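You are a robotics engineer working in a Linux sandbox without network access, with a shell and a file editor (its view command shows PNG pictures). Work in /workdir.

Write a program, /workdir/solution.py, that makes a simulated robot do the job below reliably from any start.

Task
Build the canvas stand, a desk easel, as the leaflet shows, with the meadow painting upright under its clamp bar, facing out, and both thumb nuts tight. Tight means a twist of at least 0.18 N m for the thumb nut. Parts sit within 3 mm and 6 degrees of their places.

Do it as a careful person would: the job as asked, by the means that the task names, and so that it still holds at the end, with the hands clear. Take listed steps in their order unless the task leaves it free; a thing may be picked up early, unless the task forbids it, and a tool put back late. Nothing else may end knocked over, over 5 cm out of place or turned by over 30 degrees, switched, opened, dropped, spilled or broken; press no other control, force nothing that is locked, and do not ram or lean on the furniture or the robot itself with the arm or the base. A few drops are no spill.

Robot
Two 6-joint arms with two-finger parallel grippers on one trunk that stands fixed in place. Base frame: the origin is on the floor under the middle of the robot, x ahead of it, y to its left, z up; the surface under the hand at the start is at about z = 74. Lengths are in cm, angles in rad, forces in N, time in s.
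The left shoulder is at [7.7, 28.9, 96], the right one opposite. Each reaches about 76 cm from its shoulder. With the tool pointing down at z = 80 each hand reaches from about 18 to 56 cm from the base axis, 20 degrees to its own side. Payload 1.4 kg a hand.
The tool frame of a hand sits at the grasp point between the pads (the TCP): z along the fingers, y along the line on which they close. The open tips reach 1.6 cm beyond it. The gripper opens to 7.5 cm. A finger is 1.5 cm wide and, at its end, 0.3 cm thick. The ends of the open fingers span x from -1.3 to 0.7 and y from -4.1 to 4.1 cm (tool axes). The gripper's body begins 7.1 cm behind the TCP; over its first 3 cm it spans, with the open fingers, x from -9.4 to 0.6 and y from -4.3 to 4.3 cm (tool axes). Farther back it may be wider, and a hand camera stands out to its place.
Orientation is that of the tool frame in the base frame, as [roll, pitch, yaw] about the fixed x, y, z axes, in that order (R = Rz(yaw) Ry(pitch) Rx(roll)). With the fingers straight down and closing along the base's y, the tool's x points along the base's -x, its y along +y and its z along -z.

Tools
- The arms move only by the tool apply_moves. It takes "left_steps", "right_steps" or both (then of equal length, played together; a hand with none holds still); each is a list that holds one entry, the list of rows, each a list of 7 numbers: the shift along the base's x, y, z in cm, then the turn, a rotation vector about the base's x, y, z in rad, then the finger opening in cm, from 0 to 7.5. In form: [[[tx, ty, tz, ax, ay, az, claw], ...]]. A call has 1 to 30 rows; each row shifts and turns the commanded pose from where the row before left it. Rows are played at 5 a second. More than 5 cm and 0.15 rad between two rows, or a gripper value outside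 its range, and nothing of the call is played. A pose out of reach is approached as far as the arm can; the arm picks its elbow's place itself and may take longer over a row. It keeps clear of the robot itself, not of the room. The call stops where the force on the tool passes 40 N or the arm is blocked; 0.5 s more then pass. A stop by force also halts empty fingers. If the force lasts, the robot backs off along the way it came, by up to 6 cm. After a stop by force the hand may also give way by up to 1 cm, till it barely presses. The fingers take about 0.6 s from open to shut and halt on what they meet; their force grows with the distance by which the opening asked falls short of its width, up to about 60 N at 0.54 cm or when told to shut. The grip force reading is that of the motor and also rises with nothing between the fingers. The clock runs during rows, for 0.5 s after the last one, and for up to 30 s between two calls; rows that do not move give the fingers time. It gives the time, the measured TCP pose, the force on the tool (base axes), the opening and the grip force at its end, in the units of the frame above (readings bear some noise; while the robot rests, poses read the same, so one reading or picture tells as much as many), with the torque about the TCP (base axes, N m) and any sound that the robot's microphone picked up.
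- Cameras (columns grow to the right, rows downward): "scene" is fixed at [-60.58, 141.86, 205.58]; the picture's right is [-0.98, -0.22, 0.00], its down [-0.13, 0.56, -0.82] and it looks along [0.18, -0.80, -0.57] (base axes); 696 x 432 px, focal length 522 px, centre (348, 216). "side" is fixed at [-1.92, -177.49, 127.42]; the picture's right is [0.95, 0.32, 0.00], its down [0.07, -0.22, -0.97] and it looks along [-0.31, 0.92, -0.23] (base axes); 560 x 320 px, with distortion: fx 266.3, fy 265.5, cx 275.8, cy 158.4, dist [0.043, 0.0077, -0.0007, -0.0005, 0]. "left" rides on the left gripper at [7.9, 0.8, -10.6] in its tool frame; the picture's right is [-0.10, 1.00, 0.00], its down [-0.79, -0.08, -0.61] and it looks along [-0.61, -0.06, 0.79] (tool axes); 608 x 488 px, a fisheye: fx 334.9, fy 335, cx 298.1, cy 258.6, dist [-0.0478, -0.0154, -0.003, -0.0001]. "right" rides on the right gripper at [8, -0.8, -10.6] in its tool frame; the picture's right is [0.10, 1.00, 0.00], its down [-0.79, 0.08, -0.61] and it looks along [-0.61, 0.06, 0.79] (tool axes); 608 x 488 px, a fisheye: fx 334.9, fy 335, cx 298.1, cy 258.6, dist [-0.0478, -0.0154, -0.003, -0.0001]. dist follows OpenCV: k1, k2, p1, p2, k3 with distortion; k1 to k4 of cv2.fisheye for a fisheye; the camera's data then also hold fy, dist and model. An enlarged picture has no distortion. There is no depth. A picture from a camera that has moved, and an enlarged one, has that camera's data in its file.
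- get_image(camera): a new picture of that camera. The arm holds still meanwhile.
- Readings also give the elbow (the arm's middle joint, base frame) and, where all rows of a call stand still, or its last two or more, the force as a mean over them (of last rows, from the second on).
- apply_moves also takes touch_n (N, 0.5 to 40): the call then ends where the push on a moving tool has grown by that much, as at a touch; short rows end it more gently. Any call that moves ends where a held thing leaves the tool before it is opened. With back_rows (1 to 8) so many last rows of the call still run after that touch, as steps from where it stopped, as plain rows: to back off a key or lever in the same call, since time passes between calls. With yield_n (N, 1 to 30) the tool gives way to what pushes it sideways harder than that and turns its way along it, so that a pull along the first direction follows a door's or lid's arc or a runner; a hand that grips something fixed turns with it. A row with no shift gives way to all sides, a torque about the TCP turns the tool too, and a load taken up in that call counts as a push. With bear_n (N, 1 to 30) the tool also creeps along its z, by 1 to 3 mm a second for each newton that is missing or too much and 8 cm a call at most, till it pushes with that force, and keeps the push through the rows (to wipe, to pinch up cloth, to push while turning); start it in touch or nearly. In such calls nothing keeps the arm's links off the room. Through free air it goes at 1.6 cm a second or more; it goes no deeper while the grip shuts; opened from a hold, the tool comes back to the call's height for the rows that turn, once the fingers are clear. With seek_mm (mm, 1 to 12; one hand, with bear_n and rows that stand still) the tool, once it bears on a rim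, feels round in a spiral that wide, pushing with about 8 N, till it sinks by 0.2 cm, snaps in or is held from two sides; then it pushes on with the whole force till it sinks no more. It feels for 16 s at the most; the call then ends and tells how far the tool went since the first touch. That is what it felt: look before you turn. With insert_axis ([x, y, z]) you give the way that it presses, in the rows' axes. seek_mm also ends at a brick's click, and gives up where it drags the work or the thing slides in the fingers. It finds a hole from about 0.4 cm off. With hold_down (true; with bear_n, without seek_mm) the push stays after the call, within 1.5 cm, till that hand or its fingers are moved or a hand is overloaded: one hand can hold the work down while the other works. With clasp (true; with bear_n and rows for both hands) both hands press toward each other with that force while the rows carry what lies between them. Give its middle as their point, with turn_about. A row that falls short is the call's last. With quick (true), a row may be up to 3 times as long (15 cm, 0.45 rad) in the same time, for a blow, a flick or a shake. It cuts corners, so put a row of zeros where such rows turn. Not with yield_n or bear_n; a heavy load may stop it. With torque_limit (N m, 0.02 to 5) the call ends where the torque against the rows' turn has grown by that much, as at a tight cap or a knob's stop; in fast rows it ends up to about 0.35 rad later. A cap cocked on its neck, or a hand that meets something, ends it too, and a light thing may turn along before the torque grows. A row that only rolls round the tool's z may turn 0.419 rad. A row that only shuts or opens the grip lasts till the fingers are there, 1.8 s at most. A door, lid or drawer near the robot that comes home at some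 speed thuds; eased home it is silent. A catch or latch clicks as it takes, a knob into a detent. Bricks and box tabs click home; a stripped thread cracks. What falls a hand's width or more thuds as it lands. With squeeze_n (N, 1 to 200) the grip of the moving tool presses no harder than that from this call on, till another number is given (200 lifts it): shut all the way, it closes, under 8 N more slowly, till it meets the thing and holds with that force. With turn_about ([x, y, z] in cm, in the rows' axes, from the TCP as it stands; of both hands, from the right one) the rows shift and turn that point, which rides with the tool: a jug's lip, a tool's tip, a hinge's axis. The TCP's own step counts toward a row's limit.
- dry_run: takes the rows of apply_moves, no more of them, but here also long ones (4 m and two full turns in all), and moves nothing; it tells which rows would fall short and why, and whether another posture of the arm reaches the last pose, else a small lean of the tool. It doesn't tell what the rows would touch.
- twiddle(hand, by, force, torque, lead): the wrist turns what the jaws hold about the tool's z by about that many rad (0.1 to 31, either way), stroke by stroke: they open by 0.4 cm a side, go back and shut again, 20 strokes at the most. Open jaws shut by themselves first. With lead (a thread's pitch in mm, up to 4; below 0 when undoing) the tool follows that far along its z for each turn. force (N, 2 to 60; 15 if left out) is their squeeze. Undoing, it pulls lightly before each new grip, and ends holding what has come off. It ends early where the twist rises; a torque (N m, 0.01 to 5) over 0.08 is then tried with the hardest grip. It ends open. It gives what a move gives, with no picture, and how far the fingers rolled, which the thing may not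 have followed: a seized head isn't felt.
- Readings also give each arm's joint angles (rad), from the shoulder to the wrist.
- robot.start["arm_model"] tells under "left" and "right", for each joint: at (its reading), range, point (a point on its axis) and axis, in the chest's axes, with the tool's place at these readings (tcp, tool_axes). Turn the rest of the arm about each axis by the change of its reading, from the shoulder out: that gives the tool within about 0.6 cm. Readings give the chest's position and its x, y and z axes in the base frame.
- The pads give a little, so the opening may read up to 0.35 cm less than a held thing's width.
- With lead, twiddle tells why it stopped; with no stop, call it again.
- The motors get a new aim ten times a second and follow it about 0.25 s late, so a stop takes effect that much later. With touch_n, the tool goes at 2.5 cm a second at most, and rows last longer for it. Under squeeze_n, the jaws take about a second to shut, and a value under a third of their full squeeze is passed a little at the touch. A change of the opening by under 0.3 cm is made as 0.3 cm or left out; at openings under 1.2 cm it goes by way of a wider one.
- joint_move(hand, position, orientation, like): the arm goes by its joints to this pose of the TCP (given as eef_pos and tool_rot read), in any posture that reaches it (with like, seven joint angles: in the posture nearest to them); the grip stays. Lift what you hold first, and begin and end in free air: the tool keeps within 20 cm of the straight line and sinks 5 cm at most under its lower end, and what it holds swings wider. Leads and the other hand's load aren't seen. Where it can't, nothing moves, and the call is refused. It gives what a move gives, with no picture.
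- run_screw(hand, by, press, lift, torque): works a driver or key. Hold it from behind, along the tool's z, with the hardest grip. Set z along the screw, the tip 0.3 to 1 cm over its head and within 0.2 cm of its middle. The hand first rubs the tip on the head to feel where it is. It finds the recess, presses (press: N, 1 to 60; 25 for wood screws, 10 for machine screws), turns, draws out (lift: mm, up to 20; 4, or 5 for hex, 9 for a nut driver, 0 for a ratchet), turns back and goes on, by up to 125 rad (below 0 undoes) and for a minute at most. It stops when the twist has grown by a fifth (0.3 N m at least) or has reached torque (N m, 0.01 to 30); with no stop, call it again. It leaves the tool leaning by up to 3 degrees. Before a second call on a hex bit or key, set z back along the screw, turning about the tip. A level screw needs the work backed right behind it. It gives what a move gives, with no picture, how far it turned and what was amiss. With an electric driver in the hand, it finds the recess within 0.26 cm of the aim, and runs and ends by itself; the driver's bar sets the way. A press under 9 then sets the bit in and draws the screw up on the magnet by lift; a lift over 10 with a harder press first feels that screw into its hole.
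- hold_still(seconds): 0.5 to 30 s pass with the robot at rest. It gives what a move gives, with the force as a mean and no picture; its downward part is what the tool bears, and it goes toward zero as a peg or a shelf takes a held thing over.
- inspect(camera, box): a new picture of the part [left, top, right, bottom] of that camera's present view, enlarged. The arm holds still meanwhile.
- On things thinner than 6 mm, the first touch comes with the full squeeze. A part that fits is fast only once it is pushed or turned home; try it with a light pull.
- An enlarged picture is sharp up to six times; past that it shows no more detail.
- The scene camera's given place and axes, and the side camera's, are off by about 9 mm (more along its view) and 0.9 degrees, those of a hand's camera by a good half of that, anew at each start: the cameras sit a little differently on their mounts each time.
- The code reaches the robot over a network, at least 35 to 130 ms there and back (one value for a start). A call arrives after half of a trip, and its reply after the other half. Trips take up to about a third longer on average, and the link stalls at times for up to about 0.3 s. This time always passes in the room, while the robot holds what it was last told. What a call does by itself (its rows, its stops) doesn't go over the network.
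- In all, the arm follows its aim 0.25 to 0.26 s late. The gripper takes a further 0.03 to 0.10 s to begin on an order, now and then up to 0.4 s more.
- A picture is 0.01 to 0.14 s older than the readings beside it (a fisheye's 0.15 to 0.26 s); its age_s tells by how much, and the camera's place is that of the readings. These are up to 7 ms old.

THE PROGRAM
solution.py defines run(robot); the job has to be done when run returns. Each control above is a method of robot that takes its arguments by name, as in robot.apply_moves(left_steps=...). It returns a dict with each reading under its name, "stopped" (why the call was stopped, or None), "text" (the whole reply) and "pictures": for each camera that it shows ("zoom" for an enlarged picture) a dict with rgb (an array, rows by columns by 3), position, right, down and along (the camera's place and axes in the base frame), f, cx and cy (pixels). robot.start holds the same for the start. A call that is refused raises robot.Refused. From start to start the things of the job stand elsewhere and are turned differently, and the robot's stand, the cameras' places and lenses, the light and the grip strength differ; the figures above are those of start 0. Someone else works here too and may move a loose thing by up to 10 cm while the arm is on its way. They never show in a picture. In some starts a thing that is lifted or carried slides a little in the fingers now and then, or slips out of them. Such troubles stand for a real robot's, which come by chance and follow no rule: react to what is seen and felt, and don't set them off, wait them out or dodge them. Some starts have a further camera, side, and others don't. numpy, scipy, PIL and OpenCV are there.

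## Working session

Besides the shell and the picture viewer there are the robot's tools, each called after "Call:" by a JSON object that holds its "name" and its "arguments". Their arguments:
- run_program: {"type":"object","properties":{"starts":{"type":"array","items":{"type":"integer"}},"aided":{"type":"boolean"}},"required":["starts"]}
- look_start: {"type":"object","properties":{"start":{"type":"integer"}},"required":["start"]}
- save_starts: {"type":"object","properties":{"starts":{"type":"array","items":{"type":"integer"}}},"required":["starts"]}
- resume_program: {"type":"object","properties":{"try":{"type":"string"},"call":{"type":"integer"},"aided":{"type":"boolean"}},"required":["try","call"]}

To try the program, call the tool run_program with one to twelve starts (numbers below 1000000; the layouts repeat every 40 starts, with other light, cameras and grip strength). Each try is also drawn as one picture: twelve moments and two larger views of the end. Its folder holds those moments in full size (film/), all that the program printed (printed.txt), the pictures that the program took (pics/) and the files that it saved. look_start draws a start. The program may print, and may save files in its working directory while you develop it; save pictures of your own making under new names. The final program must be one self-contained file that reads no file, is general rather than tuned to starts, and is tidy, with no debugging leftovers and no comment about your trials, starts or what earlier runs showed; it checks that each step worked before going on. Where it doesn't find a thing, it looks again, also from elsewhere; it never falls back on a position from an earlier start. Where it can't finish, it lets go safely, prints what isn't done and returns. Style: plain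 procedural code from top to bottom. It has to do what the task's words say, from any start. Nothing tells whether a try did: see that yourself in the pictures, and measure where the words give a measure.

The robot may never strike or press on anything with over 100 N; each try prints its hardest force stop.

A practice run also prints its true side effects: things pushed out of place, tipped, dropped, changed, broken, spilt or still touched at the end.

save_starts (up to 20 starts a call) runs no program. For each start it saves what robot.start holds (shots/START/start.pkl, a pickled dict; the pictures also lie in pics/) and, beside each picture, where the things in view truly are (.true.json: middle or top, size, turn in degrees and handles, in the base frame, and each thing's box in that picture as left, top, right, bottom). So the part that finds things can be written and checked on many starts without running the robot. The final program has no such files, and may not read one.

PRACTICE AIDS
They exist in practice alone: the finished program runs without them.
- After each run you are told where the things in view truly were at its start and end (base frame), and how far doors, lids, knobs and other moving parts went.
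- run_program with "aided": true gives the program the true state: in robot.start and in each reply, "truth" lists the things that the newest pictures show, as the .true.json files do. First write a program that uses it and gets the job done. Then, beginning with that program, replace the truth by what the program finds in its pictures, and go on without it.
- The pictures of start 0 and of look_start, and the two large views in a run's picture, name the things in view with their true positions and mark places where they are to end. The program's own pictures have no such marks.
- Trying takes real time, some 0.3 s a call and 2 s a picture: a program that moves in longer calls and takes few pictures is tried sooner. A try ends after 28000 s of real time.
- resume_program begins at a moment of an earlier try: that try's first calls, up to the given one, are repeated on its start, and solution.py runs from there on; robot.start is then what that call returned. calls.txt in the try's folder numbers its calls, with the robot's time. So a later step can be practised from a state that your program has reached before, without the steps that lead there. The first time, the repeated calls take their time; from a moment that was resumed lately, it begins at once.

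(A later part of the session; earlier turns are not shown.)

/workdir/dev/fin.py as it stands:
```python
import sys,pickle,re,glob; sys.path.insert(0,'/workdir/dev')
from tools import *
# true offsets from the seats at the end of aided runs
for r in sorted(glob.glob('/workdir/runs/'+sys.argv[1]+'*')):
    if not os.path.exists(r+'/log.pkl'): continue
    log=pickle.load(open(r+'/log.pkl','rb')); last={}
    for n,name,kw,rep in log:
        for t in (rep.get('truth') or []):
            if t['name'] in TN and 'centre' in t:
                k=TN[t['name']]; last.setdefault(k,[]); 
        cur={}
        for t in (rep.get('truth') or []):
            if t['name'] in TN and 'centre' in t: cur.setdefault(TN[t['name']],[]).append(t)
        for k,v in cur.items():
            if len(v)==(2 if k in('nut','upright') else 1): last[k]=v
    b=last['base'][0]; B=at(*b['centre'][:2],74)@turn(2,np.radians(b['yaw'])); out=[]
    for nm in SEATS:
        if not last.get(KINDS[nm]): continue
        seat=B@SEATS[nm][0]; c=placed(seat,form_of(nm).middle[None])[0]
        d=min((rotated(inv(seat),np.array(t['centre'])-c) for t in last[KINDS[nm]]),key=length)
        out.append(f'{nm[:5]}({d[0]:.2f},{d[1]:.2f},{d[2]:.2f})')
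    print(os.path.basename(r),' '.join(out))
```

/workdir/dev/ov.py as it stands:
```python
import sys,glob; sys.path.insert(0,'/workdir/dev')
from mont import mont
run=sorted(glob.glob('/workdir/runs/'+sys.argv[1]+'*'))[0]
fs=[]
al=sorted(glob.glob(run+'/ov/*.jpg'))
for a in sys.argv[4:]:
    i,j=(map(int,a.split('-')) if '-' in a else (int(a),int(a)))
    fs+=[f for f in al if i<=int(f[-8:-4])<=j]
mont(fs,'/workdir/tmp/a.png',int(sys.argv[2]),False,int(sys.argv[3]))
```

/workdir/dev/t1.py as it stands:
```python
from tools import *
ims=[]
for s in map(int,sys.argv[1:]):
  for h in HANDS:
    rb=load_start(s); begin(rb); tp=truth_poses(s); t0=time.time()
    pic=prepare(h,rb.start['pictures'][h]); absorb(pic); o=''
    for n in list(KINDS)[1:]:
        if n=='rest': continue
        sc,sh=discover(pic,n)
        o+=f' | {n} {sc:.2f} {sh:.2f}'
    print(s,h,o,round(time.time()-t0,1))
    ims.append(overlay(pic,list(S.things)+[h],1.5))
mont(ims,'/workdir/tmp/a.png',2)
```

Call:
{"name": "run_program", "arguments": {"starts": [98,69,71,72,73,74,76,77,78,79], "aided": true}}

```text
start 98: the program ran to its end; ended at 2966 s after 1664 calls; force stops 0; side effects: none; picture: runs/037_start98/film.png
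truly, at the start (base frame, cm): easel base middle [56.7, -10.2, 77.2], turned -172.0 degrees; easel upright middle [41.9, 6.8, 74.6], turned -77.0 degrees; easel upright middle [37.1, 15.6, 74.6], turned -100.0 degrees; easel ledge middle [40.8, 23.6, 75.0], turned 2.0 degrees; back rail middle [34.9, -17.7, 74.9], turned -172.0 degrees; clamp bar middle [39.6, -28.3, 75.0], turned 177.0 degrees; head rail middle [40.4, -46.7, 74.6], turned 146.0 degrees; poppy meadow painting middle [60.4, -33.4, 81.3], turned -63.0 degrees; small brush cup middle [30.4, 31.3, 76.1], turned -100.0 degrees; thumb nut middle [30.1, -7.4, 74.7], turned -146.0 degrees; thumb nut middle [28.3, -25.7, 74.7], turned 167.0 degrees; canvas rest middle [60.4, -33.4, 75.4], turned -63.0 degrees
truly, at the end (base frame, cm): easel base middle [51.2, 27.2, 77.2], turned 66.0 degrees; easel upright middle [44.8, 23.6, 88.0], turned 66.0 degrees; easel upright middle [49.6, 34.5, 88.0], turned -114.0 degrees; easel ledge middle [49.7, 27.9, 81.5], turned 66.0 degrees; back rail middle [46.9, 29.2, 89.3], turned 66.0 degrees; clamp bar middle [47.0, 29.1, 94.9], turned 66.0 degrees; head rail middle [45.2, 29.9, 97.6], turned -114.0 degrees; poppy meadow painting middle [49.2, 28.2, 88.4], turned 66.0 degrees; small brush cup middle [59.5, 31.8, 78.3], turned 36.0 degrees; thumb nut middle [42.6, 24.5, 98.9], turned -131.0 degrees; thumb nut middle [47.4, 35.4, 98.9], turned -17.0 degrees
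[268] Setback: the upright 1 does not go onto its place.
[385] Setback: the ledge is not where it was.
[441] Setback: the right hand cannot reach there.
[469] Setback: the ledge is not where it was.
[867] Setback: the head rail left the fingers.
[1023] The nut 1 is tightened to about 0.34 N m.
[1034] Setback: the nut 2 left the fingers.
[1246] Setback: no suitable grip was found for the nut 2.
[1603] The nut 2 is tightened to about 0.39 N m.
[1664] The stand is built.
calls 1664 clock 2966.1 real 3948

start 69: the program ran to its end; ended at 2614 s after 1625 calls; force stops 1, the hardest at 44 N; side effects: ez clamp is still touched; picture: runs/037_start69/film.png
truly, at the start (base frame, cm): easel base middle [56.1, 0.4, 77.2], turned -94.0 degrees; easel upright middle [53.8, 17.7, 74.6], turned -87.0 degrees; easel upright middle [50.4, 22.7, 74.6], turned -91.0 degrees; easel ledge middle [49.8, 31.6, 75.0], turned 161.0 degrees; back rail middle [43.2, -18.5, 74.9], turned -15.0 degrees; clamp bar middle [57.9, -31.1, 75.0], turned 109.0 degrees; head rail middle [45.8, -31.3, 74.6], turned -69.0 degrees; poppy meadow painting middle [73.9, -12.6, 81.3], turned -114.0 degrees; small brush cup middle [62.6, 43.0, 76.1], turned 57.0 degrees; thumb nut middle [38.6, 13.1, 74.7], turned 148.0 degrees; thumb nut middle [40.3, -9.3, 74.7], turned 160.0 degrees
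truly, at the end (base frame, cm): easel base middle [43.8, -11.1, 77.2], turned 98.0 degrees; easel upright middle [40.2, -17.7, 88.0], turned -82.0 degrees; easel upright middle [38.5, -5.8, 88.0], turned -82.0 degrees; easel ledge middle [42.0, -11.3, 81.5], turned 98.0 degrees; back rail middle [39.1, -11.9, 89.3], turned 98.0 degrees; clamp bar middle [23.6, 41.0, 102.9], turned 30.0 degrees; head rail middle [45.8, -31.3, 74.6], turned -69.0 degrees; poppy meadow painting middle [41.4, -11.3, 88.3], turned 98.0 degrees; small brush cup middle [62.6, 43.0, 76.1], turned 57.0 degrees; thumb nut middle [38.6, 13.1, 74.7], turned 148.0 degrees; thumb nut middle [38.7, 3.3, 75.3], turned -80.0 degrees
[65] Setback: the nut 1 left the fingers.
[664] Setback: the clamp bar does not go onto its place.
[819] Setback: the clamp bar does not go onto its place.
[968] Setback: the clamp bar does not go onto its place.
[1121] Setback: the clamp bar does not go onto its place.
[1300] Setback: the clamp bar does not go onto its place.
[1455] Setback: the clamp bar does not go onto its place.
[1619] Setback: the clamp bar does not go onto its place.
[1621] Giving up: there were too many setbacks.
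[1621] Setback: no place was found for the clamp bar.
[1621] Setback: no place was found for the clamp bar.
[1621] Setback: no place was found for the clamp bar.
[1621] Setback: no place was found for the clamp bar.
[1621] Setback: no place was found for the clamp bar.
[1621] Setback: no place was found for the clamp bar.
[1621] Setback: no place was found for the clamp bar.
[1625] Not done: clamp bar, head rail, nut 1, nut 2, cup.
calls 1625 clock 2613.9 real 4123

start 71: the program ran to its end; ended at 1456 s after 789 calls; force stops 0; side effects: none; picture: runs/037_start71/film.png
truly, at the start (base frame, cm): easel base middle [53.8, 5.9, 77.2], turned -74.0 degrees; easel upright middle [49.7, 22.0, 74.6], turned -92.0 degrees; easel upright middle [40.5, 27.3, 74.6], turned -87.0 degrees; easel ledge middle [45.1, 48.3, 75.0], turned -178.0 degrees; back rail middle [36.9, -11.6, 74.9], turned 177.0 degrees; clamp bar middle [37.6, -19.3, 75.0], turned 1.0 degrees; head rail middle [40.2, -31.1, 74.6], turned 159.0 degrees; poppy meadow painting middle [59.6, -20.9, 81.3], turned -95.0 degrees; small brush cup middle [53.8, 35.7, 76.1], turned -149.0 degrees; thumb nut middle [37.2, 33.3, 74.7], turned 89.0 degrees; thumb nut middle [32.1, 20.3, 74.7], turned 88.0 degrees; canvas rest middle [59.6, -20.9, 75.4], turned -95.0 degrees
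truly, at the end (base frame, cm): easel base middle [41.6, 10.0, 77.2], turned 67.0 degrees; easel upright middle [35.2, 6.3, 88.0], turned -113.0 degrees; easel upright middle [39.9, 17.2, 88.0], turned -113.0 degrees; easel ledge middle [40.0, 10.7, 81.5], turned 67.0 degrees; back rail middle [37.3, 11.9, 89.3], turned -113.0 degrees; clamp bar middle [37.3, 11.9, 94.9], turned 67.0 degrees; head rail middle [35.6, 12.7, 97.6], turned -113.0 degrees; poppy meadow painting middle [39.5, 11.0, 88.3], turned 67.0 degrees; small brush cup middle [49.8, 14.7, 78.3], turned 142.0 degrees; thumb nut middle [33.1, 7.2, 98.9], turned -92.0 degrees; thumb nut middle [37.7, 18.1, 98.9], turned 121.0 degrees
[621] The nut 1 is tightened to about 0.33 N m.
[744] The nut 2 is tightened to about 0.33 N m.
[789] The stand is built.
calls 789 clock 1455.5 real 1864

start 72: the program ran to its end; ended at 1348 s after 737 calls; force stops 0; side effects: none; picture: runs/037_start72/film.png
truly, at the start (base frame, cm): easel base middle [51.1, -7.3, 77.2], turned -159.0 degrees; easel upright middle [40.9, 9.7, 74.6], turned -103.0 degrees; easel upright middle [41.7, 15.9, 74.6], turned -90.0 degrees; easel ledge middle [49.7, 35.7, 75.0], turned 80.0 degrees; back rail middle [28.1, -21.8, 74.9], turned -88.0 degrees; clamp bar middle [43.5, -46.9, 75.0], turned 2.0 degrees; head rail middle [49.1, -33.1, 74.6], turned 33.0 degrees; poppy meadow painting middle [62.2, -32.7, 81.3], turned -95.0 degrees; small brush cup middle [27.8, 24.9, 76.1], turned -55.0 degrees; thumb nut middle [36.8, -26.8, 74.7], turned 37.0 degrees; thumb nut middle [34.8, 22.4, 74.7], turned 90.0 degrees; canvas rest middle [62.2, -32.7, 75.4], turned -95.0 degrees
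truly, at the end (base frame, cm): easel base middle [38.9, -10.5, 77.2], turned 112.0 degrees; easel upright middle [37.0, -17.7, 88.0], turned -68.0 degrees; easel upright middle [32.5, -6.7, 88.0], turned -68.0 degrees; easel ledge middle [37.3, -11.1, 81.5], turned 112.0 degrees; back rail middle [34.5, -12.3, 89.3], turned -68.0 degrees; clamp bar middle [34.5, -12.3, 94.9], turned 112.0 degrees; head rail middle [32.7, -13.0, 97.6], turned 112.0 degrees; poppy meadow painting middle [36.7, -11.3, 88.4], turned 112.0 degrees; small brush cup middle [41.3, -1.5, 78.3], turned -65.0 degrees; thumb nut middle [34.8, -18.6, 98.9], turned 32.0 degrees; thumb nut middle [30.3, -7.6, 98.9], turned -106.0 degrees
[547] The nut 1 is tightened to about 0.34 N m.
[670] The nut 2 is tightened to about 0.36 N m.
[737] The stand is built.
calls 737 clock 1347.9 real 1843

start 73: the program ran to its end; ended at 1436 s after 809 calls; force stops 0; side effects: none; picture: runs/037_start73/film.png
truly, at the start (base frame, cm): easel base middle [50.2, -14.9, 77.2], turned 84.0 degrees; easel upright middle [41.5, 0.8, 74.6], turned -96.0 degrees; easel upright middle [43.5, 7.3, 74.6], turned -89.0 degrees; easel ledge middle [44.7, 14.1, 75.0], turned -8.0 degrees; back rail middle [29.5, -16.7, 74.9], turned -93.0 degrees; clamp bar middle [33.3, -40.7, 75.0], turned -11.0 degrees; head rail middle [47.6, -59.7, 74.6], turned -47.0 degrees; poppy meadow painting middle [55.6, -41.4, 81.3], turned -114.0 degrees; small brush cup middle [41.2, 30.5, 76.1], turned 47.0 degrees; thumb nut middle [25.9, 6.4, 74.7], turned 132.0 degrees; thumb nut middle [36.4, -5.2, 74.7], turned 3.0 degrees; canvas rest middle [55.6, -41.4, 75.4], turned -114.0 degrees; leaflet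 middle [69.8, 21.4, 87.3], turned -85.0 degrees
truly, at the end (base frame, cm): easel base middle [44.6, -20.1, 77.2], turned 104.0 degrees; easel upright middle [38.9, -15.5, 88.0], turned -76.0 degrees; easel upright middle [41.8, -27.0, 88.0], turned -76.0 degrees; easel ledge middle [43.0, -20.6, 81.5], turned 104.0 degrees; back rail middle [40.0, -21.3, 89.3], turned -76.0 degrees; clamp bar middle [40.1, -21.3, 94.9], turned 104.0 degrees; head rail middle [38.2, -21.8, 97.6], turned -76.0 degrees; poppy meadow painting middle [42.4, -20.7, 88.4], turned 104.0 degrees; small brush cup middle [48.2, -11.5, 78.3], turned -165.0 degrees; thumb nut middle [39.5, -27.6, 98.9], turned 13.0 degrees; thumb nut middle [36.6, -16.1, 98.9], turned -84.0 degrees; canvas rest middle [55.3, -41.2, 75.4], turned -114.0 degrees
[579] The nut 1 is tightened to about 0.31 N m.
[679] The nut 2 is tightened to about 0.34 N m.
[765] Setback: the cup does not go onto its place.
[809] The stand is built.
calls 809 clock 1436.0 real 1968

start 74: the program ran to its end; ended at 1118 s after 680 calls; force stops 0; side effects: none; picture: runs/037_start74/film.png
truly, at the start (base frame, cm): easel base middle [53.1, 2.7, 77.2], turned 173.0 degrees; easel upright middle [53.4, 15.3, 74.6], turned -90.0 degrees; easel upright middle [53.5, 22.0, 74.6], turned -90.0 degrees; easel ledge middle [51.5, 29.1, 75.0], turned -10.0 degrees; back rail middle [45.7, -15.6, 74.9], turned 8.0 degrees; clamp bar middle [40.0, -29.2, 75.0], turned -96.0 degrees; head rail middle [62.6, -40.6, 74.6], turned 114.0 degrees; poppy meadow painting middle [62.5, -18.4, 81.3], turned -102.0 degrees; small brush cup middle [59.7, 44.2, 76.1], turned -180.0 degrees; thumb nut middle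 [37.3, -7.0, 74.7], turned -73.0 degrees; thumb nut middle [33.6, -26.6, 74.7], turned 171.0 degrees
truly, at the end (base frame, cm): easel base middle [43.1, 13.2, 77.2], turned 82.0 degrees; easel upright middle [39.4, 19.7, 88.0], turned -97.0 degrees; easel upright middle [37.9, 7.9, 88.0], turned -98.0 degrees; easel ledge middle [41.4, 13.5, 81.5], turned 83.0 degrees; back rail middle [38.3, 13.9, 89.3], turned 83.0 degrees; clamp bar middle [38.4, 13.8, 94.9], turned 83.0 degrees; head rail middle [36.1, 14.0, 98.8], turned -94.0 degrees; poppy meadow painting middle [40.8, 13.6, 88.4], turned 83.0 degrees; small brush cup middle [59.7, 44.2, 76.1], turned -180.0 degrees; thumb nut middle [37.3, -7.0, 74.7], turned -73.0 degrees; thumb nut middle [33.6, -26.6, 74.7], turned 171.0 degrees
[63] Setback: the upright 2 left the fingers.
[592] Setback: the head rail is not on its place.
[605] Setback: the head rail is not where it was.
[618] Setback: the head rail is not where it was.
[631] Setback: the head rail is not where it was.
[646] Setback: no free way was found for the right hand.
[663] Setback: no free way was found for the right hand.
[678] Setback: no free way was found for the right hand.
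[678] Giving up: there were too many setbacks.
[680] Not done: head rail, nut 1, nut 2, cup.
calls 680 clock 1118.0 real 1432

start 76: the program ran to its end; ended at 1758 s after 933 calls; force stops 0; side effects: none; picture: runs/037_start76/film.png
truly, at the start (base frame, cm): easel base middle [64.3, -13.6, 77.2], turned -89.0 degrees; easel upright middle [45.3, 5.2, 74.6], turned -95.0 degrees; easel upright middle [49.6, 11.4, 74.6], turned -93.0 degrees; easel ledge middle [46.5, 21.1, 75.0], turned 9.0 degrees; back rail middle [44.9, -11.9, 74.9], turned -17.0 degrees; clamp bar middle [42.1, -30.0, 75.0], turned -20.0 degrees; head rail middle [40.3, -49.3, 74.6], turned -80.0 degrees; poppy meadow painting middle [59.1, -39.0, 81.3], turned -87.0 degrees; small brush cup middle [57.2, 35.7, 76.1], turned 118.0 degrees; thumb nut middle [50.4, -19.4, 74.7], turned -118.0 degrees; thumb nut middle [31.8, 15.6, 74.7], turned 158.0 degrees; canvas rest middle [59.1, -39.0, 75.4], turned -87.0 degrees
truly, at the end (base frame, cm): easel base middle [39.6, 27.9, 77.2], turned 73.0 degrees; easel upright middle [37.0, 34.9, 88.0], turned -107.0 degrees; easel upright middle [33.6, 23.5, 88.0], turned -107.0 degrees; easel ledge middle [37.9, 28.5, 81.5], turned 73.0 degrees; back rail middle [35.0, 29.3, 89.3], turned 73.0 degrees; clamp bar middle [35.1, 29.3, 94.9], turned 73.0 degrees; head rail middle [33.2, 29.9, 97.6], turned -107.0 degrees; poppy meadow painting middle [37.3, 28.6, 88.3], turned 73.0 degrees; small brush cup middle [47.2, 33.5, 78.3], turned 51.0 degrees; thumb nut middle [34.8, 35.6, 98.9], turned 112.0 degrees; thumb nut middle [31.4, 24.2, 98.9], turned 142.0 degrees
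[746] The nut 1 is tightened to about 0.34 N m.
[875] The nut 2 is tightened to about 0.35 N m.
[922] Setback: the cup is not on its place.
[933] The stand is built.
calls 933 clock 1758.1 real 2299

start 77: the program ran to its end; ended at 1773 s after 1051 calls; force stops 0; side effects: none; picture: runs/037_start77/film.png
truly, at the start (base frame, cm): easel base middle [58.0, -8.2, 77.2], turned -4.0 degrees; easel upright middle [54.2, 7.7, 74.6], turned -87.0 degrees; easel upright middle [51.6, 13.1, 74.6], turned -85.0 degrees; easel ledge middle [59.0, 27.4, 75.0], turned -1.0 degrees; back rail middle [39.2, -7.9, 74.9], turned -89.0 degrees; clamp bar middle [48.9, -52.6, 75.0], turned 21.0 degrees; head rail middle [47.9, -39.1, 74.6], turned 42.0 degrees; poppy meadow painting middle [69.5, -37.1, 81.3], turned -74.0 degrees; small brush cup middle [58.4, 38.7, 76.1], turned 68.0 degrees; thumb nut middle [35.7, 18.1, 74.7], turned 18.0 degrees; thumb nut middle [50.6, -27.4, 74.7], turned -18.0 degrees
truly, at the end (base frame, cm): easel base middle [44.0, -13.2, 77.2], turned 107.0 degrees; easel upright middle [38.1, -8.8, 88.0], turned 107.0 degrees; easel upright middle [41.5, -20.2, 88.0], turned -73.0 degrees; easel ledge middle [42.4, -13.7, 81.5], turned 107.0 degrees; back rail middle [39.5, -14.5, 89.3], turned 107.0 degrees; clamp bar middle [39.6, -14.5, 94.9], turned 107.0 degrees; head rail middle [37.7, -15.0, 97.6], turned -73.0 degrees; poppy meadow painting middle [41.9, -13.9, 88.4], turned 107.0 degrees; small brush cup middle [47.3, -4.3, 78.3], turned -54.0 degrees; thumb nut middle [35.8, -9.4, 98.9], turned -7.0 degrees; thumb nut middle [39.3, -20.8, 98.9], turned 35.0 degrees
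[381] Setback: the upright 2 does not go onto its place.
[884] The nut 1 is tightened to about 0.34 N m.
[1002] The nut 2 is tightened to about 0.35 N m.
[1051] The stand is built.
calls 1051 clock 1773.0 real 2392

start 78: the program ran to its end; ended at 1863 s after 1056 calls; force stops 0; side effects: none; picture: runs/037_start78/film.png
truly, at the start (base frame, cm): easel base middle [41.9, -12.2, 77.2], turned 172.0 degrees; easel upright middle [43.4, 6.1, 74.6], turned -94.0 degrees; easel upright middle [36.2, 11.7, 74.6], turned -92.0 degrees; easel ledge middle [41.3, 19.2, 75.0], turned -9.0 degrees; back rail middle [37.8, -26.2, 74.9], turned -3.0 degrees; clamp bar middle [39.0, -32.9, 75.0], turned -1.0 degrees; head rail middle [36.6, -51.9, 74.6], turned 8.0 degrees; poppy meadow painting middle [57.5, -37.5, 81.3], turned -54.0 degrees; small brush cup middle [45.2, 28.3, 76.1], turned 165.0 degrees; thumb nut middle [24.7, -11.4, 74.7], turned -51.0 degrees; thumb nut middle [27.0, 1.4, 74.7], turned -19.0 degrees; leaflet middle [67.2, 11.5, 87.3], turned -91.0 degrees; canvas rest middle [57.5, -37.5, 75.4], turned -54.0 degrees
truly, at the end (base frame, cm): easel base middle [39.0, -10.9, 77.2], turned 95.0 degrees; easel upright middle [35.2, -17.3, 88.0], turned -85.0 degrees; easel upright middle [34.0, -5.3, 88.0], turned -85.0 degrees; easel ledge middle [37.3, -11.0, 81.5], turned 95.0 degrees; back rail middle [34.2, -11.4, 89.3], turned 95.0 degrees; clamp bar middle [34.4, -11.4, 94.9], turned 95.0 degrees; head rail middle [32.4, -11.6, 97.6], turned 96.0 degrees; poppy meadow painting middle [36.7, -11.0, 88.4], turned 95.0 degrees; small brush cup middle [43.9, -2.9, 78.3], turned 16.0 degrees; thumb nut middle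 [32.8, -17.5, 98.9], turned 145.0 degrees; thumb nut middle [31.7, -5.6, 98.9], turned 10.0 degrees
[227] Setback: the fingers did not close on the ledge.
[390] Setback: the fingers did not close on the ledge.
[405] Setback: the fingers did not close on the ledge.
[734] Setback: no free way was found for the right hand.
[850] The nut 1 is tightened to about 0.39 N m.
[1013] The nut 2 is tightened to about 0.35 N m.
[1056] The stand is built.
calls 1056 clock 1863.0 real 2586

start 79: the program ran to its end; ended at 1387 s after 770 calls; force stops 0; side effects: none; picture: runs/037_start79/film.png
truly, at the start (base frame, cm): easel base middle [63.9, 3.1, 77.2], turned -88.0 degrees; easel upright middle [49.5, 23.0, 74.6], turned -88.0 degrees; easel upright middle [46.7, 30.2, 74.6], turned -104.0 degrees; easel ledge middle [49.1, 49.4, 75.0], turned -79.0 degrees; back rail middle [43.3, 6.4, 74.9], turned 170.0 degrees; clamp bar middle [43.6, -14.5, 75.0], turned -23.0 degrees; head rail middle [45.1, -29.8, 74.6], turned -158.0 degrees; poppy meadow painting middle [61.0, -24.3, 81.3], turned -107.0 degrees; small brush cup middle [47.6, 16.0, 76.1], turned 17.0 degrees; thumb nut middle [35.0, -22.8, 74.7], turned 88.0 degrees; thumb nut middle [32.4, -5.6, 74.7], turned -131.0 degrees; canvas rest middle [61.0, -24.3, 75.4], turned -107.0 degrees
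truly, at the end (base frame, cm): easel base middle [42.9, -10.7, 77.2], turned 112.0 degrees; easel upright middle [41.0, -17.9, 88.0], turned 112.0 degrees; easel upright middle [36.6, -6.9, 88.0], turned -68.0 degrees; easel ledge middle [41.3, -11.4, 81.5], turned 112.0 degrees; back rail middle [38.5, -12.5, 89.3], turned 112.0 degrees; clamp bar middle [38.6, -12.5, 94.9], turned 112.0 degrees; head rail middle [36.7, -13.1, 97.6], turned 112.0 degrees; poppy meadow painting middle [40.8, -11.5, 88.4], turned 112.0 degrees; small brush cup middle [45.4, -1.6, 78.3], turned -103.0 degrees; thumb nut middle [34.4, -7.7, 98.9], turned -106.0 degrees; thumb nut middle [38.9, -18.8, 98.9], turned 67.0 degrees
[596] The nut 1 is tightened to about 0.35 N m.
[704] The nut 2 is tightened to about 0.31 N m.
[770] The stand is built.
calls 770 clock 1387.0 real 1882
```

```bash
cd /workdir; python3 dev/fin.py 037 2>&1 | cut -c1-300; cat dev/fl.sh; bash dev/fl.sh 037_start69 380 680 200 | grep -v "line_up\|claw\|glide" | head -150
```

```text
037_start69 uprig(-0.03,0.40,0.15) uprig(-0.01,0.43,0.16) ledge(0.05,0.20,0.09) back (-0.14,0.09,0.03) paint(0.14,0.45,0.03) clamp(54.40,6.30,9.48) head (-20.28,-0.73,-23.57) nut 1(20.97,1.29,-23.72) nut 2(8.97,1.29,-23.72) cup(43.46,-20.47,-2.15)
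037_start71 uprig(0.09,0.36,0.15) uprig(-0.04,0.30,0.14) ledge(0.02,0.14,0.07) back (0.07,0.02,0.02) paint(0.10,0.37,0.01) clamp(0.07,0.07,-0.00) head (0.14,0.15,0.12) nut 1(0.10,0.03,0.13) nut 2(-0.07,0.06,0.13) cup(0.03,-0.03,0.05)
037_start72 uprig(0.04,0.38,0.15) uprig(-0.08,0.43,0.16) ledge(0.04,0.10,0.07) back (-0.02,0.08,0.03) paint(0.08,0.37,0.11) clamp(-0.02,0.12,0.01) head (0.00,0.25,0.15) nut 1(0.03,0.13,0.15) nut 2(-0.09,0.19,0.16) cup(-0.05,0.08,0.05)
037_start73 uprig(-0.02,0.31,0.14) uprig(-0.16,0.34,0.14) ledge(-0.10,0.06,0.06) back (-0.05,0.08,0.03) paint(-0.05,0.31,0.10) clamp(-0.08,0.03,-0.01) head (-0.10,0.19,0.13) nut 1(-0.04,0.06,0.13) nut 2(-0.18,0.09,0.14) cup(-0.03,0.11,0.05)
037_start74 uprig(0.03,0.33,0.14) uprig(-0.08,0.49,0.17) ledge(0.06,0.11,0.07) back (0.03,0.17,0.05) paint(0.08,0.36,0.11) clamp(-0.06,0.11,0.00) head (-0.18,0.36,1.39) nut 1(-14.81,1.30,-24.34) nut 2(-26.81,1.30,-24.34) cup(25.51,-6.44,-2.15)
037_start76 uprig(0.04,0.37,0.15) uprig(-0.07,0.45,0.16) ledge(0.08,0.19,0.08) back (-0.01,0.13,0.04) paint(-0.00,0.45,0.03) clamp(0.02,0.08,-0.00) head (0.04,0.27,0.15) nut 1(0.06,0.06,0.13) nut 2(-0.04,0.14,0.15) cup(0.08,0.05,0.05)
037_start77 uprig(0.04,0.36,0.15) uprig(-0.07,0.28,0.13) ledge(-0.01,0.07,0.06) back (0.07,0.01,0.01) paint(-0.06,0.25,0.09) clamp(0.04,-0.04,-0.03) head (0.12,0.12,0.12) nut 1(0.11,0.02,0.13) nut 2(0.03,0.03,0.13) cup(0.05,-0.08,0.05)
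037_start78 uprig(-0.04,0.26,0.13) uprig(0.01,0.41,0.16) ledge(0.05,0.09,0.07) back (-0.08,0.15,0.04) paint(0.10,0.33,0.11) clamp(-0.10,-0.00,-0.02) head (-0.12,0.21,0.14) nut 1(-0.03,0.05,0.13) nut 2(-0.08,0.11,0.14) cup(0.04,0.10,0.05)
037_start79 uprig(0.04,0.38,0.15) uprig(-0.12,0.34,0.14) ledge(-0.05,0.13,0.07) back (-0.02,0.08,0.03) paint(0.04,0.28,0.10) clamp(-0.06,0.03,-0.01) head (0.10,0.22,0.14) nut 1(-0.01,0.04,0.13) nut 2(-0.03,0.06,0.13) cup(0.00,-0.05,0.05)
037_start98 uprig(0.11,0.30,0.14) uprig(0.02,0.35,0.15) ledge(0.03,0.05,0.06) back (0.08,0.06,0.02) paint(0.10,0.27,0.09) clamp(0.03,-0.02,-0.02) head (0.03,0.15,0.13) nut 1(0.04,0.06,0.13) nut 2(-0.05,0.11,0.14) cup(0.08,-0.03,0.05)
#!/bin/bash
# fl.sh RUN from to [width] [keep-regex]: full log with bystanders trimmed
awk -v a=$2 -v b=$3 '{ if (match($0,/^\[ *[0-9]+/)) n=substr($0,2,RLENGTH-1)+0; if (n>=a && n<=b) print }' /workdir/runs/$1/dbg.txt | grep -v -e CHECKP -e discover -e ' find ' -e '< fetch' -e '< present' -e '> fetch' -e '> present' -e next_move | python3 -c "
import sys,re
keep=sys.argv[1]
for l in sys.stdin:
    if 'absorb' in l: l=re.sub(r'([a-z][a-z ]*?[a-z12])=[-0-9./]+ ',lambda m:m.group(0) if re.search(keep,m.group(1)) else '',l.replace('  ',' ; ').replace('zoom ','zoom ; '))
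    print(l.rstrip()[:int(sys.argv[2])])
" "${5:-base}" ${4:-130}
[ 383  724.4]    sink 11.23 lag 0.17 push 2.4 [ 0.03  0.05 11.37  0.03  0.06 11.43] [-0.4, -0.5, 0.8]
[ 384  725.6]    sink 10.83 lag 0.14 push 1.9 [ 0.08 -0.01 10.93  0.08  0.01 11.  ] [1.0, -0.5, 0.6]
[ 385  727.0]    sink 10.43 lag 0.02 push 3.1 [ 0.07 -0.04 10.47  0.07 -0.04 10.42] [0.8, -1.2, 1.7]
[ 386  728.2]    sink 10.03 lag 0.02 push 2.5 [ 0.04  0.02 10.07  0.04  0.01 10.02] [-0.1, -0.3, 1.0]
[ 387  729.4]    sink 9.05 lag 0.09 push 2.0 [0.06 0.03 9.17 0.06 0.01 9.11] [0.3, 0.2, 0.5]
[ 388  730.7]    sink 8.65 lag 0.05 push 2.9 [0.11 0.02 8.73 0.11 0.03 8.67] [-0.2, -0.3, 1.3]
[ 389  731.9]    sink 8.25 lag 0.11 push 1.8 [ 0.04  0.    8.39  0.04 -0.01  8.33] [-0.5, -0.4, 0.2]
[ 390  733.1]    sink 7.85 lag 0.05 push 2.1 [ 0.09 -0.01  7.93  0.09 -0.02  7.88] [-0.3, 0.1, 0.5]
[ 391  735.2]    sink 4.85 lag 0.09 push 2.4 [ 0.03  0.02  4.96  0.03 -0.01  4.91] [-0.7, -0.4, 0.7]
[ 392  737.2]    sink 1.85 lag 0.06 push 3.2 [ 0.09 -0.04  1.93  0.09 -0.04  1.88] [0.0, 0.2, 1.7]
[ 393  738.6]    sink 0.35 lag 0.01 push 1.7 [ 0.09 -0.11  0.39  0.08 -0.12  0.34] [0.5, -0.3, 0.3]
[ 394  739.8]    sink -0.05 lag 0.03 push 3.7 [ 0.14 -0.07 -0.02  0.14 -0.08 -0.02] [-0.8, -0.4, 2.0]
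[ 395  741.0]    sink -0.45 lag 0.46 push 9.0 [ 0.3  -0.08 -0.06  0.3  -0.11  0.08] [-1.7, -1.8, 7.2]
[ 397 ; 742.1] absorb left ; 0.9s
[ 398 ; 742.1] absorb right ; base=0.82/0.04 0.5s
[ 398  742.1]    after sink [ 0.08 -0.01 -0.03  0.08 -0.07  0.16]
[ 398  742.1] > let_go back rail base
[ 401 ; 747.5] absorb right ; base=0.75/0.30 0.7s
[ 401  747.5] < let_go back rail base  5.6s
[ 401  747.5] < mount back rail  101.0s
[ 401  747.5] > mount painting
[ 401  747.5] > take right painting
[ 405 ; 758.9] absorb right ; 0.5s
[ 409 ; 765.0] absorb right ; 0.3s
[ 415 ; 773.8] absorb right ; 0.6s
[ 415  773.8] < take right painting  20.9s
[ 415  773.8] > hand_over painting
[ 417 ; 781.5] absorb right ; base=0.84/0.12 1.0s
[ 420 ; 788.7] absorb left ; 0.3s
[ 423 ; 791.8] absorb left ; 0.3s
[ 430 ; 800.4] absorb left ; 0.1s
[ 430  800.4] < hand_over painting  31.4s
[ 430  800.4] > hand_over painting
[ 435 ; 815.2] absorb left ; base=0.75/0.37 1.2s
[ 438 ; 822.9] absorb right ; 0.3s
[ 441 ; 827.3] absorb right ; 0.2s
[ 447 ; 835.6] absorb right ; 0.7s
[ 447  835.6] < hand_over painting  45.7s
[ 451 ; 849.5] absorb right ; base=0.60/0.12 0.9s
[ 451  849.5] > post_watcher painting 0.7
[ 453  856.5] < post_watcher painting 0.7  5.0s
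[ 454 ; 856.5] absorb left ; base=0.83/0.08 0.2s
[ 456 ; 859.9] absorb left ; base=0.84/0.02 0.5s
[ 457 ; 859.9] absorb right ; base=0.62/0.09 0.3s
[ 457  859.9] > post_watcher painting 0.7
[ 459  866.7] < post_watcher painting 0.7  4.4s
[ 460 ; 866.7] absorb left ; base=0.71/0.10 1.0s
[ 461 ; 866.7] absorb right ; base=0.63/0.03 0.4s
[ 463  870.8]    sink 0.93 lag 0.25 push 2.3 [ 0.16 -0.25  1.15  0.16 -0.24  1.21] [-1.0, -1.6, 0.3]
[ 464  872.0]    sink 0.53 lag 0.28 push 2.1 [ 0.12 -0.15  0.78  0.12 -0.14  0.84] [0.6, -0.1, 0.4]
[ 465  873.3]    sink 0.13 lag 0.35 push 1.8 [ 0.07 -0.44  0.47  0.07 -0.46  0.49] [-3.5, -1.3, -0.6]
[ 466  874.3]    sink -0.05 lag 0.4 push 2.6 [ 0.16 -0.59  0.32  0.16 -0.59  0.37] [-1.4, -0.3, 0.6]
[ 468 ; 875.3] absorb left ; base=0.64/0.08 0.3s
[ 469 ; 875.3] absorb right ; base=0.65/0.09 0.2s
[ 469  875.3]    after sink [ 0.18 -0.68  0.56  0.18 -0.66  0.53]
[ 469  875.3] > post_watcher painting 0.7
[ 471  883.2] < post_watcher painting 0.7  6.5s
[ 472 ; 883.2] absorb left ; base=0.78/0.16 0.4s
[ 474 ; 885.4] absorb left ; base=0.79/0.04 0.5s
[ 475 ; 885.4] absorb right ; base=0.67/0.06 0.4s
[ 476 ; 885.4] absorb left zoom ; 0.2s
[ 477 ; 885.4] absorb left zoom ; base=0.76/0.01 0.2s
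[ 477  885.4] > post_watcher painting 0.7
[ 479  893.0] < post_watcher painting 0.7  4.4s
[ 480 ; 893.0] absorb left ; base=0.83/0.29 0.8s
[ 481 ; 893.0] absorb right ; base=0.64/0.03 0.2s
[ 482 ; 893.0] absorb left zoom ; 0.2s
[ 483 ; 893.0] absorb left zoom ; base=0.73/0.00 0.2s
[ 487  900.0]    sink 0.65 lag 0.23 push 0.3 [-0.01 -0.07  0.87 -0.01 -0.1   0.9 ] [-0.2, -0.4, 0.0]
[ 488  901.3]    sink 0.25 lag 0.04 push -1.3 [ 0.05 -0.25  0.29  0.05 -0.24  0.3 ] [-3.1, 0.2, -2.2]
[ 489  902.5]    sink -0.05 lag 0.16 push 0.1 [ 0.09 -0.17  0.1   0.09 -0.18  0.12] [-0.7, -0.5, -0.3]
[ 491 ; 903.5] absorb left ; base=0.86/0.09 0.8s
[ 492 ; 903.5] absorb right ; base=0.71/0.03 0.3s
[ 492  903.5]    after sink [ 0.13 -0.24  0.13  0.13 -0.24  0.16]
[ 492  903.5] > lean_back painting
[ 495  911.2] < lean_back painting  6.2s
[ 495  911.2] > let_go painting base
[ 498 ; 914.7] absorb right ; base=0.72/0.12 0.2s
[ 498  914.7] < let_go painting base  3.1s
[ 498  914.7] > confirm painting
[ 498  914.7] > view 20
[ 501 ; 919.9] absorb right ; base=0.80/0.12 0.4s
[ 501  919.9] < view 20  3.6s
[ 501  919.9] > view 20
[ 504 ; 925.2] absorb right ; base=0.81/0.06 0.2s
[ 504  925.2] < view 20  3.7s
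[ 504  925.2] > view 20
[ 507 ; 929.9] absorb right ; base=0.80/0.10 0.8s
[ 507  929.9] < view 20  4.5s
[ 507  929.9]    is_home painting True [ 0.11 -0.12 -0.02  0.11 -0.11 -0.02] rot [-3.81 -0.02  0.04] painting:(1.9,0.9,0.0) base:(1.8,0.9,0.2)
[ 507  929.9] < confirm painting  11.8s
[ 507  929.9] < mount painting  213.7s
[ 507  929.9] > mount clamp bar
[ 507  929.9] > take right clamp bar 85
[ 510 ; 937.9] absorb right ; 0.1s
[ 512 ; 940.1] absorb right ; 0.1s
[ 517 ; 946.8] absorb right ; 0.6s
[ 517  946.8] < take right clamp bar 85  13.1s
[ 521 ; 961.8] absorb right ; base=0.80/0.10 0.7s
[ 521  961.8] > post_watcher clamp bar 5.1
[ 523  971.4] < post_watcher clamp bar 5.1  7.6s
[ 524 ; 971.4] absorb left ; base=0.79/0.07 0.2s
[ 526 ; 973.5] absorb left ; base=0.78/0.07 0.3s
[ 527 ; 973.5] absorb right ; base=0.77/0.14 0.2s
[ 527  973.5] > post_watcher clamp bar 5.1
[ 529  980.9] < post_watcher clamp bar 5.1  5.0s
[ 530 ; 980.9] absorb left ; 0.2s
[ 531 ; 980.9] absorb right ; base=0.74/0.07 0.3s
[ 535  986.6]    sink 5.15 lag 0.0 push 2.6 [-0.1   0.01  5.17 -0.1   0.02  5.14] [-0.8, -0.8, 0.2]
[ 536  987.9]    sink 4.75 lag 0.33 push 10.4 [ 0.01 -0.03  5.05  0.01 -0.03  5.1 ] [0.1, 0.9, 8.4]
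[ 538 ; 988.9] absorb left ; 0.2s
[ 539 ; 988.9] absorb right ; base=0.79/0.01 0.4s
[ 539  988.9]    after sink [-0.12 -0.02  5.1  -0.12 -0.03  5.11]
[ 539  988.9] > post_watcher clamp bar 5.1
[ 541  992.8] < post_watcher clamp bar 5.1  4.2s
[ 542 ; 992.8] absorb left ; 0.4s
[ 544 ; 994.7] absorb left ; 0.2s
[ 545 ; 994.7] absorb right ; base=0.77/0.05 0.3s
[ 546 ; 994.7] absorb left zoom ; 0.2s
[ 547 ; 994.7] absorb left zoom ; 0.1s
[ 547  994.7] > post_watcher clamp bar 5.1
[ 549  999.6] < post_watcher clamp bar 5.1  2.5s
[ 550 ; 999.6] absorb left ; base=0.84/0.30 0.2s
[ 551 ; 999.6] absorb right ; base=0.77/0.05 0.3s
[ 552 ; 999.6] absorb left zoom ; 0.2s
[ 553 ; 999.6] absorb left zoom ; 0.1s
[ 557 1006.1]    sink 5.27 lag -0.1 push -0.4 [ 0.1  -0.01  5.14  0.1  -0.07  5.2 ] [0.5, -0.3, 0.2]
[ 558 1007.4]    sink 4.87 lag 0.19 push 7.4 [-0.02 -0.11  5.04 -0.02 -0.18  5.08] [0.8, 0.8, 8.2]
[ 559 1008.6]    sink 4.47 lag 0.52 push 11.7 [ 0.2  -0.04  4.95  0.2  -0.1   5.02] [-2.5, -2.1, 11.9]
[ 561 1009.6] absorb left ; base=0.81/0.14 0.2s
[ 562 1009.6] absorb right ; base=0.79/0.04 0.3s
[ 562 1009.6]    after sink [ 0.16 -0.04  5.14  0.16 -0.09  5.16]
[ 562 1009.6] > post_watcher clamp bar 5.1
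[ 564 1013.4] < post_watcher clamp bar 5.1  4.4s
[ 565 1013.4] absorb left ; 0.2s
[ 567 1015.3] absorb left ; 0.2s
[ 568 1015.3] absorb right ; base=0.76/0.10 0.4s
[ 569 1015.3] absorb left zoom ; 0.2s
[ 570 1015.3] absorb left zoom ; 0.1s
[ 570 1015.3] > post_watcher clamp bar 5.1
[ 572 1020.0] < post_watcher clamp bar 5.1  2.3s
[ 573 1020.0] absorb left ; 0.5s
[ 574 1020.0] absorb right ; base=0.67/0.02 0.3s
[ 575 1020.0] absorb left zoom ; 0.1s
[ 576 1020.0] absorb left zoom ; 0.1s
[ 577 1023.5]    sink 5.28 lag 0.09 push 0.7 [-0.06  0.19  5.39 -0.06  0.16  5.34] [3.5, 1.1, -0.1]
[ 578 1024.7]    sink 4.88 lag 0.3 push 2.2 [-0.06  0.22  5.16 -0.06  0.16  5.19] [-1.2, 0.1, 0.4]
[ 579 1026.0]    sink 4.48 lag 0.59 push 6.9 [-0.    0.18  5.06 -0.    0.19  5.08] [-2.1, -0.7, 5.0]
[ 581 1027.0] absorb left ; 0.3s
[ 582 1027.0] absorb right ; base=0.76/0.06 0.2s
```

```bash
cd /workdir; sed -n 120,205p src/2_shapes.py; cat tmp/t1.py; python3 tmp/t1.py 037_start69 'clamp bar' 505 570 2>&1 | cut -c1-200; python3 dev/ov.py 037_start69 3 600 512 527 530 546 552 553
```

```text
LEAN = np.radians(10)
RISE = at(0, 2.7, 6.2) @ turn(0, -LEAN)  # midway between the socket mouths, z along the uprights
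RING = at(7.5, -5.68, 2.0)
REST_FLOOR = 0.8  # the painting stands this high in its rest
HALF_TURN = turn(2, PI)
ROLLS = turn(0, np.array([0, PI, PI / 2, -PI / 2]))
SPINS = turn(2, np.arange(24) * PI / 12)
LEAFLET_SHEET = at(0, -9.5, 0.2) @ turn(0, -PI / 6)


def finger_outline():
    """The edges of the open fingers that the hand's own camera sees against the table."""
    outer = ((0.54, 0.37, 1.35), (0.56, 0.62, -0.1), (0.58, 0.78, -1.15), (0.6, 1.33, -2.55), (0.63, 2.26, -4.85))
    inner = ((-1.17, 0.07, 1.1), (-1.5, 0.02, 0.45), (-2.85, 0.08, -1.2), (-4.2, 0.18, -2.6))
    rows = []
    for side in (-1, 1):
        for corners, out in ((outer, side * Y), (inner, -side * Y)):
            corners = (np.array(corners) + 3.75 * Y) * (1, side, 1)
            for a, b in zip(corners, corners[1:]):
                rows += line(a, b, out, X, colour="dark", gap=0.3)
        rows += line((0.52, 3.8 * side, 1.5), (0.52, 4.05 * side, 1.5), Z, X, colour="dark")
    return rows


def all_shapes():
    sockets = [box(RISE @ at(x, 0, -2.3), (3.6, 2.7, 4.6), "wood", 0.08) for x in (-6, 6)]
    mouths = square_hole(RISE @ at(-6), 2.08, 1.28, "wood") + square_hole(RISE @ at(6), 2.08, 1.28, "wood")
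    ring = moved(circle(0.7 * Z, 2.25, Z, 1, "brass") + circle(ZERO, 2.25, -Z, 1, "brass") + circle(0.7 * Z, 2.02, Z, -1, "brass", 10), RING)
    # A long outward vector marks a soft border: it is judged by its colours and not fitted as an edge.
    scenery = (line((-8, -0.8, 7.3), (8, -0.8, 7.3), 5 * Z, -Y, colour="meadow", gap=1.5)
               + line((-8, -0.8, 13), (3, -0.8, 13), 4 * Z, -Y, colour="sky", gap=1.5)
               + line((-9, -0.8, 1), (-9, -0.8, 6), -1.5 * X, -Y, colour="meadow", gap=0.6)
               + line((9, -0.8, 1), (9, -0.8, 6), 1.5 * X, -Y, colour="meadow", gap=0.6))
    return {
        "base": shape([box(at(z=1), (22, 17, 2), "wood", 0.15), *sockets], mouths + ring, flip=HALF_TURN),
        "upright": shape([box(at(z=6), (2, 1.2, 12), "wood", 0.08), box(at(z=16.35), (1.4, 1.2, 8.7), "wood", 0.08),
                          drum(20.7, 23.1, 0.3, None)], lies=[turn(0, -PI / 2), turn(1, PI / 2)],
                         twins=(EYE, HALF_TURN), flip=at(z=20.7) @ turn(0, PI)),
        "ledge": bar((20, 5.2, 1.4), -1.3, (2.08, 1.28), "walnut", lies=ROLLS, flip=at(y=-2.6) @ HALF_TURN,
                     extra=[box(at(0, -3.58, 1.75), (20, 0.64, 0.7), "walnut", 0.1)]),
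        "back rail": bar((15.6, 2.7, 1.8), 0, (1.48, 1.28), "wood", lies=ROLLS[[0, 2]],
                         twins=(EYE, HALF_TURN)),
        "clamp bar": bar((15.6, 5.1, 1.4), -1.2, (1.48, 1.28), "green", lies=ROLLS, flip=at(y=-2.4) @ HALF_TURN,
                         extra=[box(at(0, y, -0.3), (15.6, 0.45, 0.6), "green") for y in (1.12, -3.52)]),
        "head rail": bar((15.6, 2.4, 1.2), 0, (0.8,), "walnut", lies=ROLLS[[0, 2]], twins=(EYE, HALF_TURN)),
        "nut": shape([drum(0.4, 1.4, 1.3, "brass"), drum(0, 0.4, 0.8, "brass")],
                     circle(1.4 * Z, 0.33, Z, -1, None, count=8) + circle(ZERO, 0.33, -Z, -1, None, count=8),
                     lies=ROLLS[:3], twins=SPINS),
        "cup": shape([drum(0, 4.2, 1.85, "pale")], circle(4.2 * Z, 1.52, Z, -1, "pale"), lies=ROLLS[:3], twins=SPINS),
        "painting": shape([box(at(z=6.5), (18, 1.6, 13), None, 0.05)], scenery, lies=ROLLS[[0, 3, 2]]),
        "rest": shape([box(at(z=0.4), (12, 6, 0.8), "wood", 0.12)]
                      + [box(at(0, y, 1.8), (11, 1.0, 2), "wood", 0.12) for y in (-1.4, 1.4)]),
        "fingers": shape([box(at(-4.4, 0, -8.1), (10, 10, 2), None)], finger_outline()),
        "leaflet": shape([box(LEAFLET_SHEET @ at(0, 0.2, 15.05), (42, 0.4, 30.1), "paper")]),
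    }


SHAPES = all_shapes()
KINDS = {"leaflet": "leaflet", "base": "base", "painting": "painting", "rest": "rest", "ledge": "ledge",
         "clamp bar": "clamp bar", "upright 1": "upright", "upright 2": "upright", "back rail": "back rail",
         "head rail": "head rail", "cup": "cup", "nut 1": "nut", "nut 2": "nut"}
UPRIGHTS = ("upright 1", "upright 2")
BARS = ("ledge", "back rail", "clamp bar", "head rail")
NUTS = ("nut 1", "nut 2")

SOCKET_DEPTH = 3.6
SHOULDER, NECK, STUD = np.array([12, 20.7, 23.1]) - SOCKET_DEPTH  # the steps of an upright, over its socket
PAINTING_TOP = 14.4
THREAD = 0.7  # a nut slides down its stud to this height before the thread takes it
PIVOT = at(z=-SOCKET_DEPTH / 2)
LEANING = RISE @ PIVOT @ turn(0, -0.033) @ inv(PIVOT)  # the uprights sink back as far as their sockets allow
# Where each part ends up on the base, and the heights over that place at which it meets a closer fit.
SEATS = {
    "upright 1": (RISE @ at(-6, 0, -SOCKET_DEPTH), [SOCKET_DEPTH]),
    "upright 2": (RISE @ at(6, 0, -SOCKET_DEPTH), [SOCKET_DEPTH]),
    "ledge": (RISE, [STUD, NECK, SHOULDER]),
    "back rail": (LEANING @ at(z=SHOULDER), [STUD - SHOULDER, NECK - SHOULDER]),
    "painting": (RISE @ at(0, -2.15, 1.4), [0.7]),
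    "clamp bar": (LEANING @ at(z=PAINTING_TOP), [STUD - PAINTING_TOP, NECK - PAINTING_TOP]),
    "head rail": (LEANING @ at(z=NECK), [STUD - NECK]),
    "nut 1": (LEANING @ at(-6, 0, NECK + 1.2), [STUD - NECK - 1.2]),
    "nut 2": (LEANING @ at(6, 0, NECK + 1.2), [STUD - NECK - 1.2]),
    "cup": (RING @ at(z=0.15), [0.55]),
}


import sys,pickle; sys.path.insert(0,'/workdir/dev')
from tools import *
# t1.py RUN name from to : true offset of a part from its seat at each picture
r,nm,a,b=sys.argv[1],sys.argv[2],int(sys.argv[3]),int(sys.argv[4])
log=pickle.load(open(run_dir(r)+'/log.pkl','rb')); B=None
for n,name,kw,rep in log:
    tr=rep.get('truth') or []
    for t in tr:
        if TN.get(t['name'])=='base' and 'centre' in t: B=at(*t['centre'][:2],74)@turn(2,np.radians(t['yaw'])); bt=t
    if a<=n<=b and name in('get_image','inspect'):
        c=[t for t in tr if TN.get(t['name'])==KINDS[nm] and 'centre' in t]
        if c:
            seat=B@SEATS[nm][0]; m=placed(seat,form_of(nm).middle[None])[0]
            t=min(c,key=lambda t:length(np.array(t['centre'])-m))
            print(n,kw.get('camera'),rotated(inv(seat),np.array(t['centre'])-m).round(2),t['size'],t['yaw'],'base',bt['centre'],bt['yaw'])
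507 right [-21.78 -11.47 -22.77] [15.6, 5.1, 2.0] 109.0 base [43.7, -11.1, 77.2] 98.0
510 right [-21.78 -11.47 -22.77] [15.6, 5.1, 2.0] 109.0 base [43.7, -11.1, 77.2] 98.0
512 right [-21.78 -11.47 -22.77] [15.6, 5.1, 2.0] 109.0 base [43.7, -11.1, 77.2] 98.0
517 right [-21.68 -12.28 -18.96] [15.6, 5.1, 2.0] 109.0 base [43.7, -11.1, 77.2] 98.0
521 right [0.01 0.16 8.6 ] [15.6, 5.1, 2.0] -82.0 base [43.7, -11.1, 77.2] 98.0
524 left [0.01 0.16 8.6 ] [15.6, 5.1, 2.0] -82.0 base [43.7, -11.1, 77.2] 98.0
526 left [0.08 0.45 6.21] [15.6, 5.1, 2.0] -82.0 base [43.7, -11.1, 77.2] 98.0
527 right [0.08 0.45 6.21] [15.6, 5.1, 2.0] -82.0 base [43.7, -11.1, 77.2] 98.0
530 left [0.06 0.27 6.07] [15.6, 5.1, 2.0] -82.0 base [43.7, -11.1, 77.2] 98.0
531 right [0.06 0.27 6.07] [15.6, 5.1, 2.0] -82.0 base [43.7, -11.1, 77.2] 98.0
538 left [0.   0.05 5.2 ] [15.6, 5.1, 2.0] -82.0 base [43.7, -11.1, 77.2] 98.0
539 right [0.   0.05 5.2 ] [15.6, 5.1, 2.0] -82.0 base [43.7, -11.1, 77.2] 98.0
542 left [0.   0.05 5.2 ] [15.6, 5.1, 2.0] -82.0 base [43.7, -11.1, 77.2] 98.0
544 left [0.01 0.   5.91] [15.6, 5.1, 2.0] -82.0 base [43.7, -11.1, 77.2] 98.0
545 right [0.01 0.   5.91] [15.6, 5.1, 2.0] -82.0 base [43.7, -11.1, 77.2] 98.0
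546 left [0.01 0.   5.91] [15.6, 5.1, 2.0] -82.0 base [43.7, -11.1, 77.2] 98.0
547 left [ 0.01 -0.02  6.01] [15.6, 5.1, 2.0] -82.0 base [43.7, -11.1, 77.2] 98.0
550 left [ 0.01 -0.02  6.01] [15.6, 5.1, 2.0] -82.0 base [43.7, -11.1, 77.2] 98.0
551 right [ 0.01 -0.02  6.01] [15.6, 5.1, 2.0] -82.0 base [43.7, -11.1, 77.2] 98.0
552 left [ 0.01 -0.02  6.01] [15.6, 5.1, 2.0] -82.0 base [43.7, -11.1, 77.2] 98.0
553 left [ 0.01 -0.02  6.01] [15.6, 5.1, 2.0] -82.0 base [43.7, -11.1, 77.2] 98.0
561 left [ 0.4  -0.    5.19] [15.6, 5.1, 2.0] -82.0 base [43.7, -11.1, 77.2] 98.0
562 right [ 0.4  -0.    5.19] [15.6, 5.1, 2.0] -82.0 base [43.7, -11.1, 77.2] 98.0
565 left [ 0.4  -0.    5.19] [15.6, 5.1, 2.0] -82.0 base [43.7, -11.1, 77.2] 98.0
567 left [0.34 0.22 5.65] [15.6, 5.1, 2.0] -82.0 base [43.7, -11.1, 77.2] 98.0
568 right [0.34 0.22 5.65] [15.6, 5.1, 2.0] -82.0 base [43.7, -11.1, 77.2] 98.0
569 left [0.34 0.22 5.65] [15.6, 5.1, 2.0] -82.0 base [43.7, -11.1, 77.2] 98.0
570 left [0.34 0.22 5.65] [15.6, 5.1, 2.0] -82.0 base [43.7, -11.1, 77.2] 98.0
```

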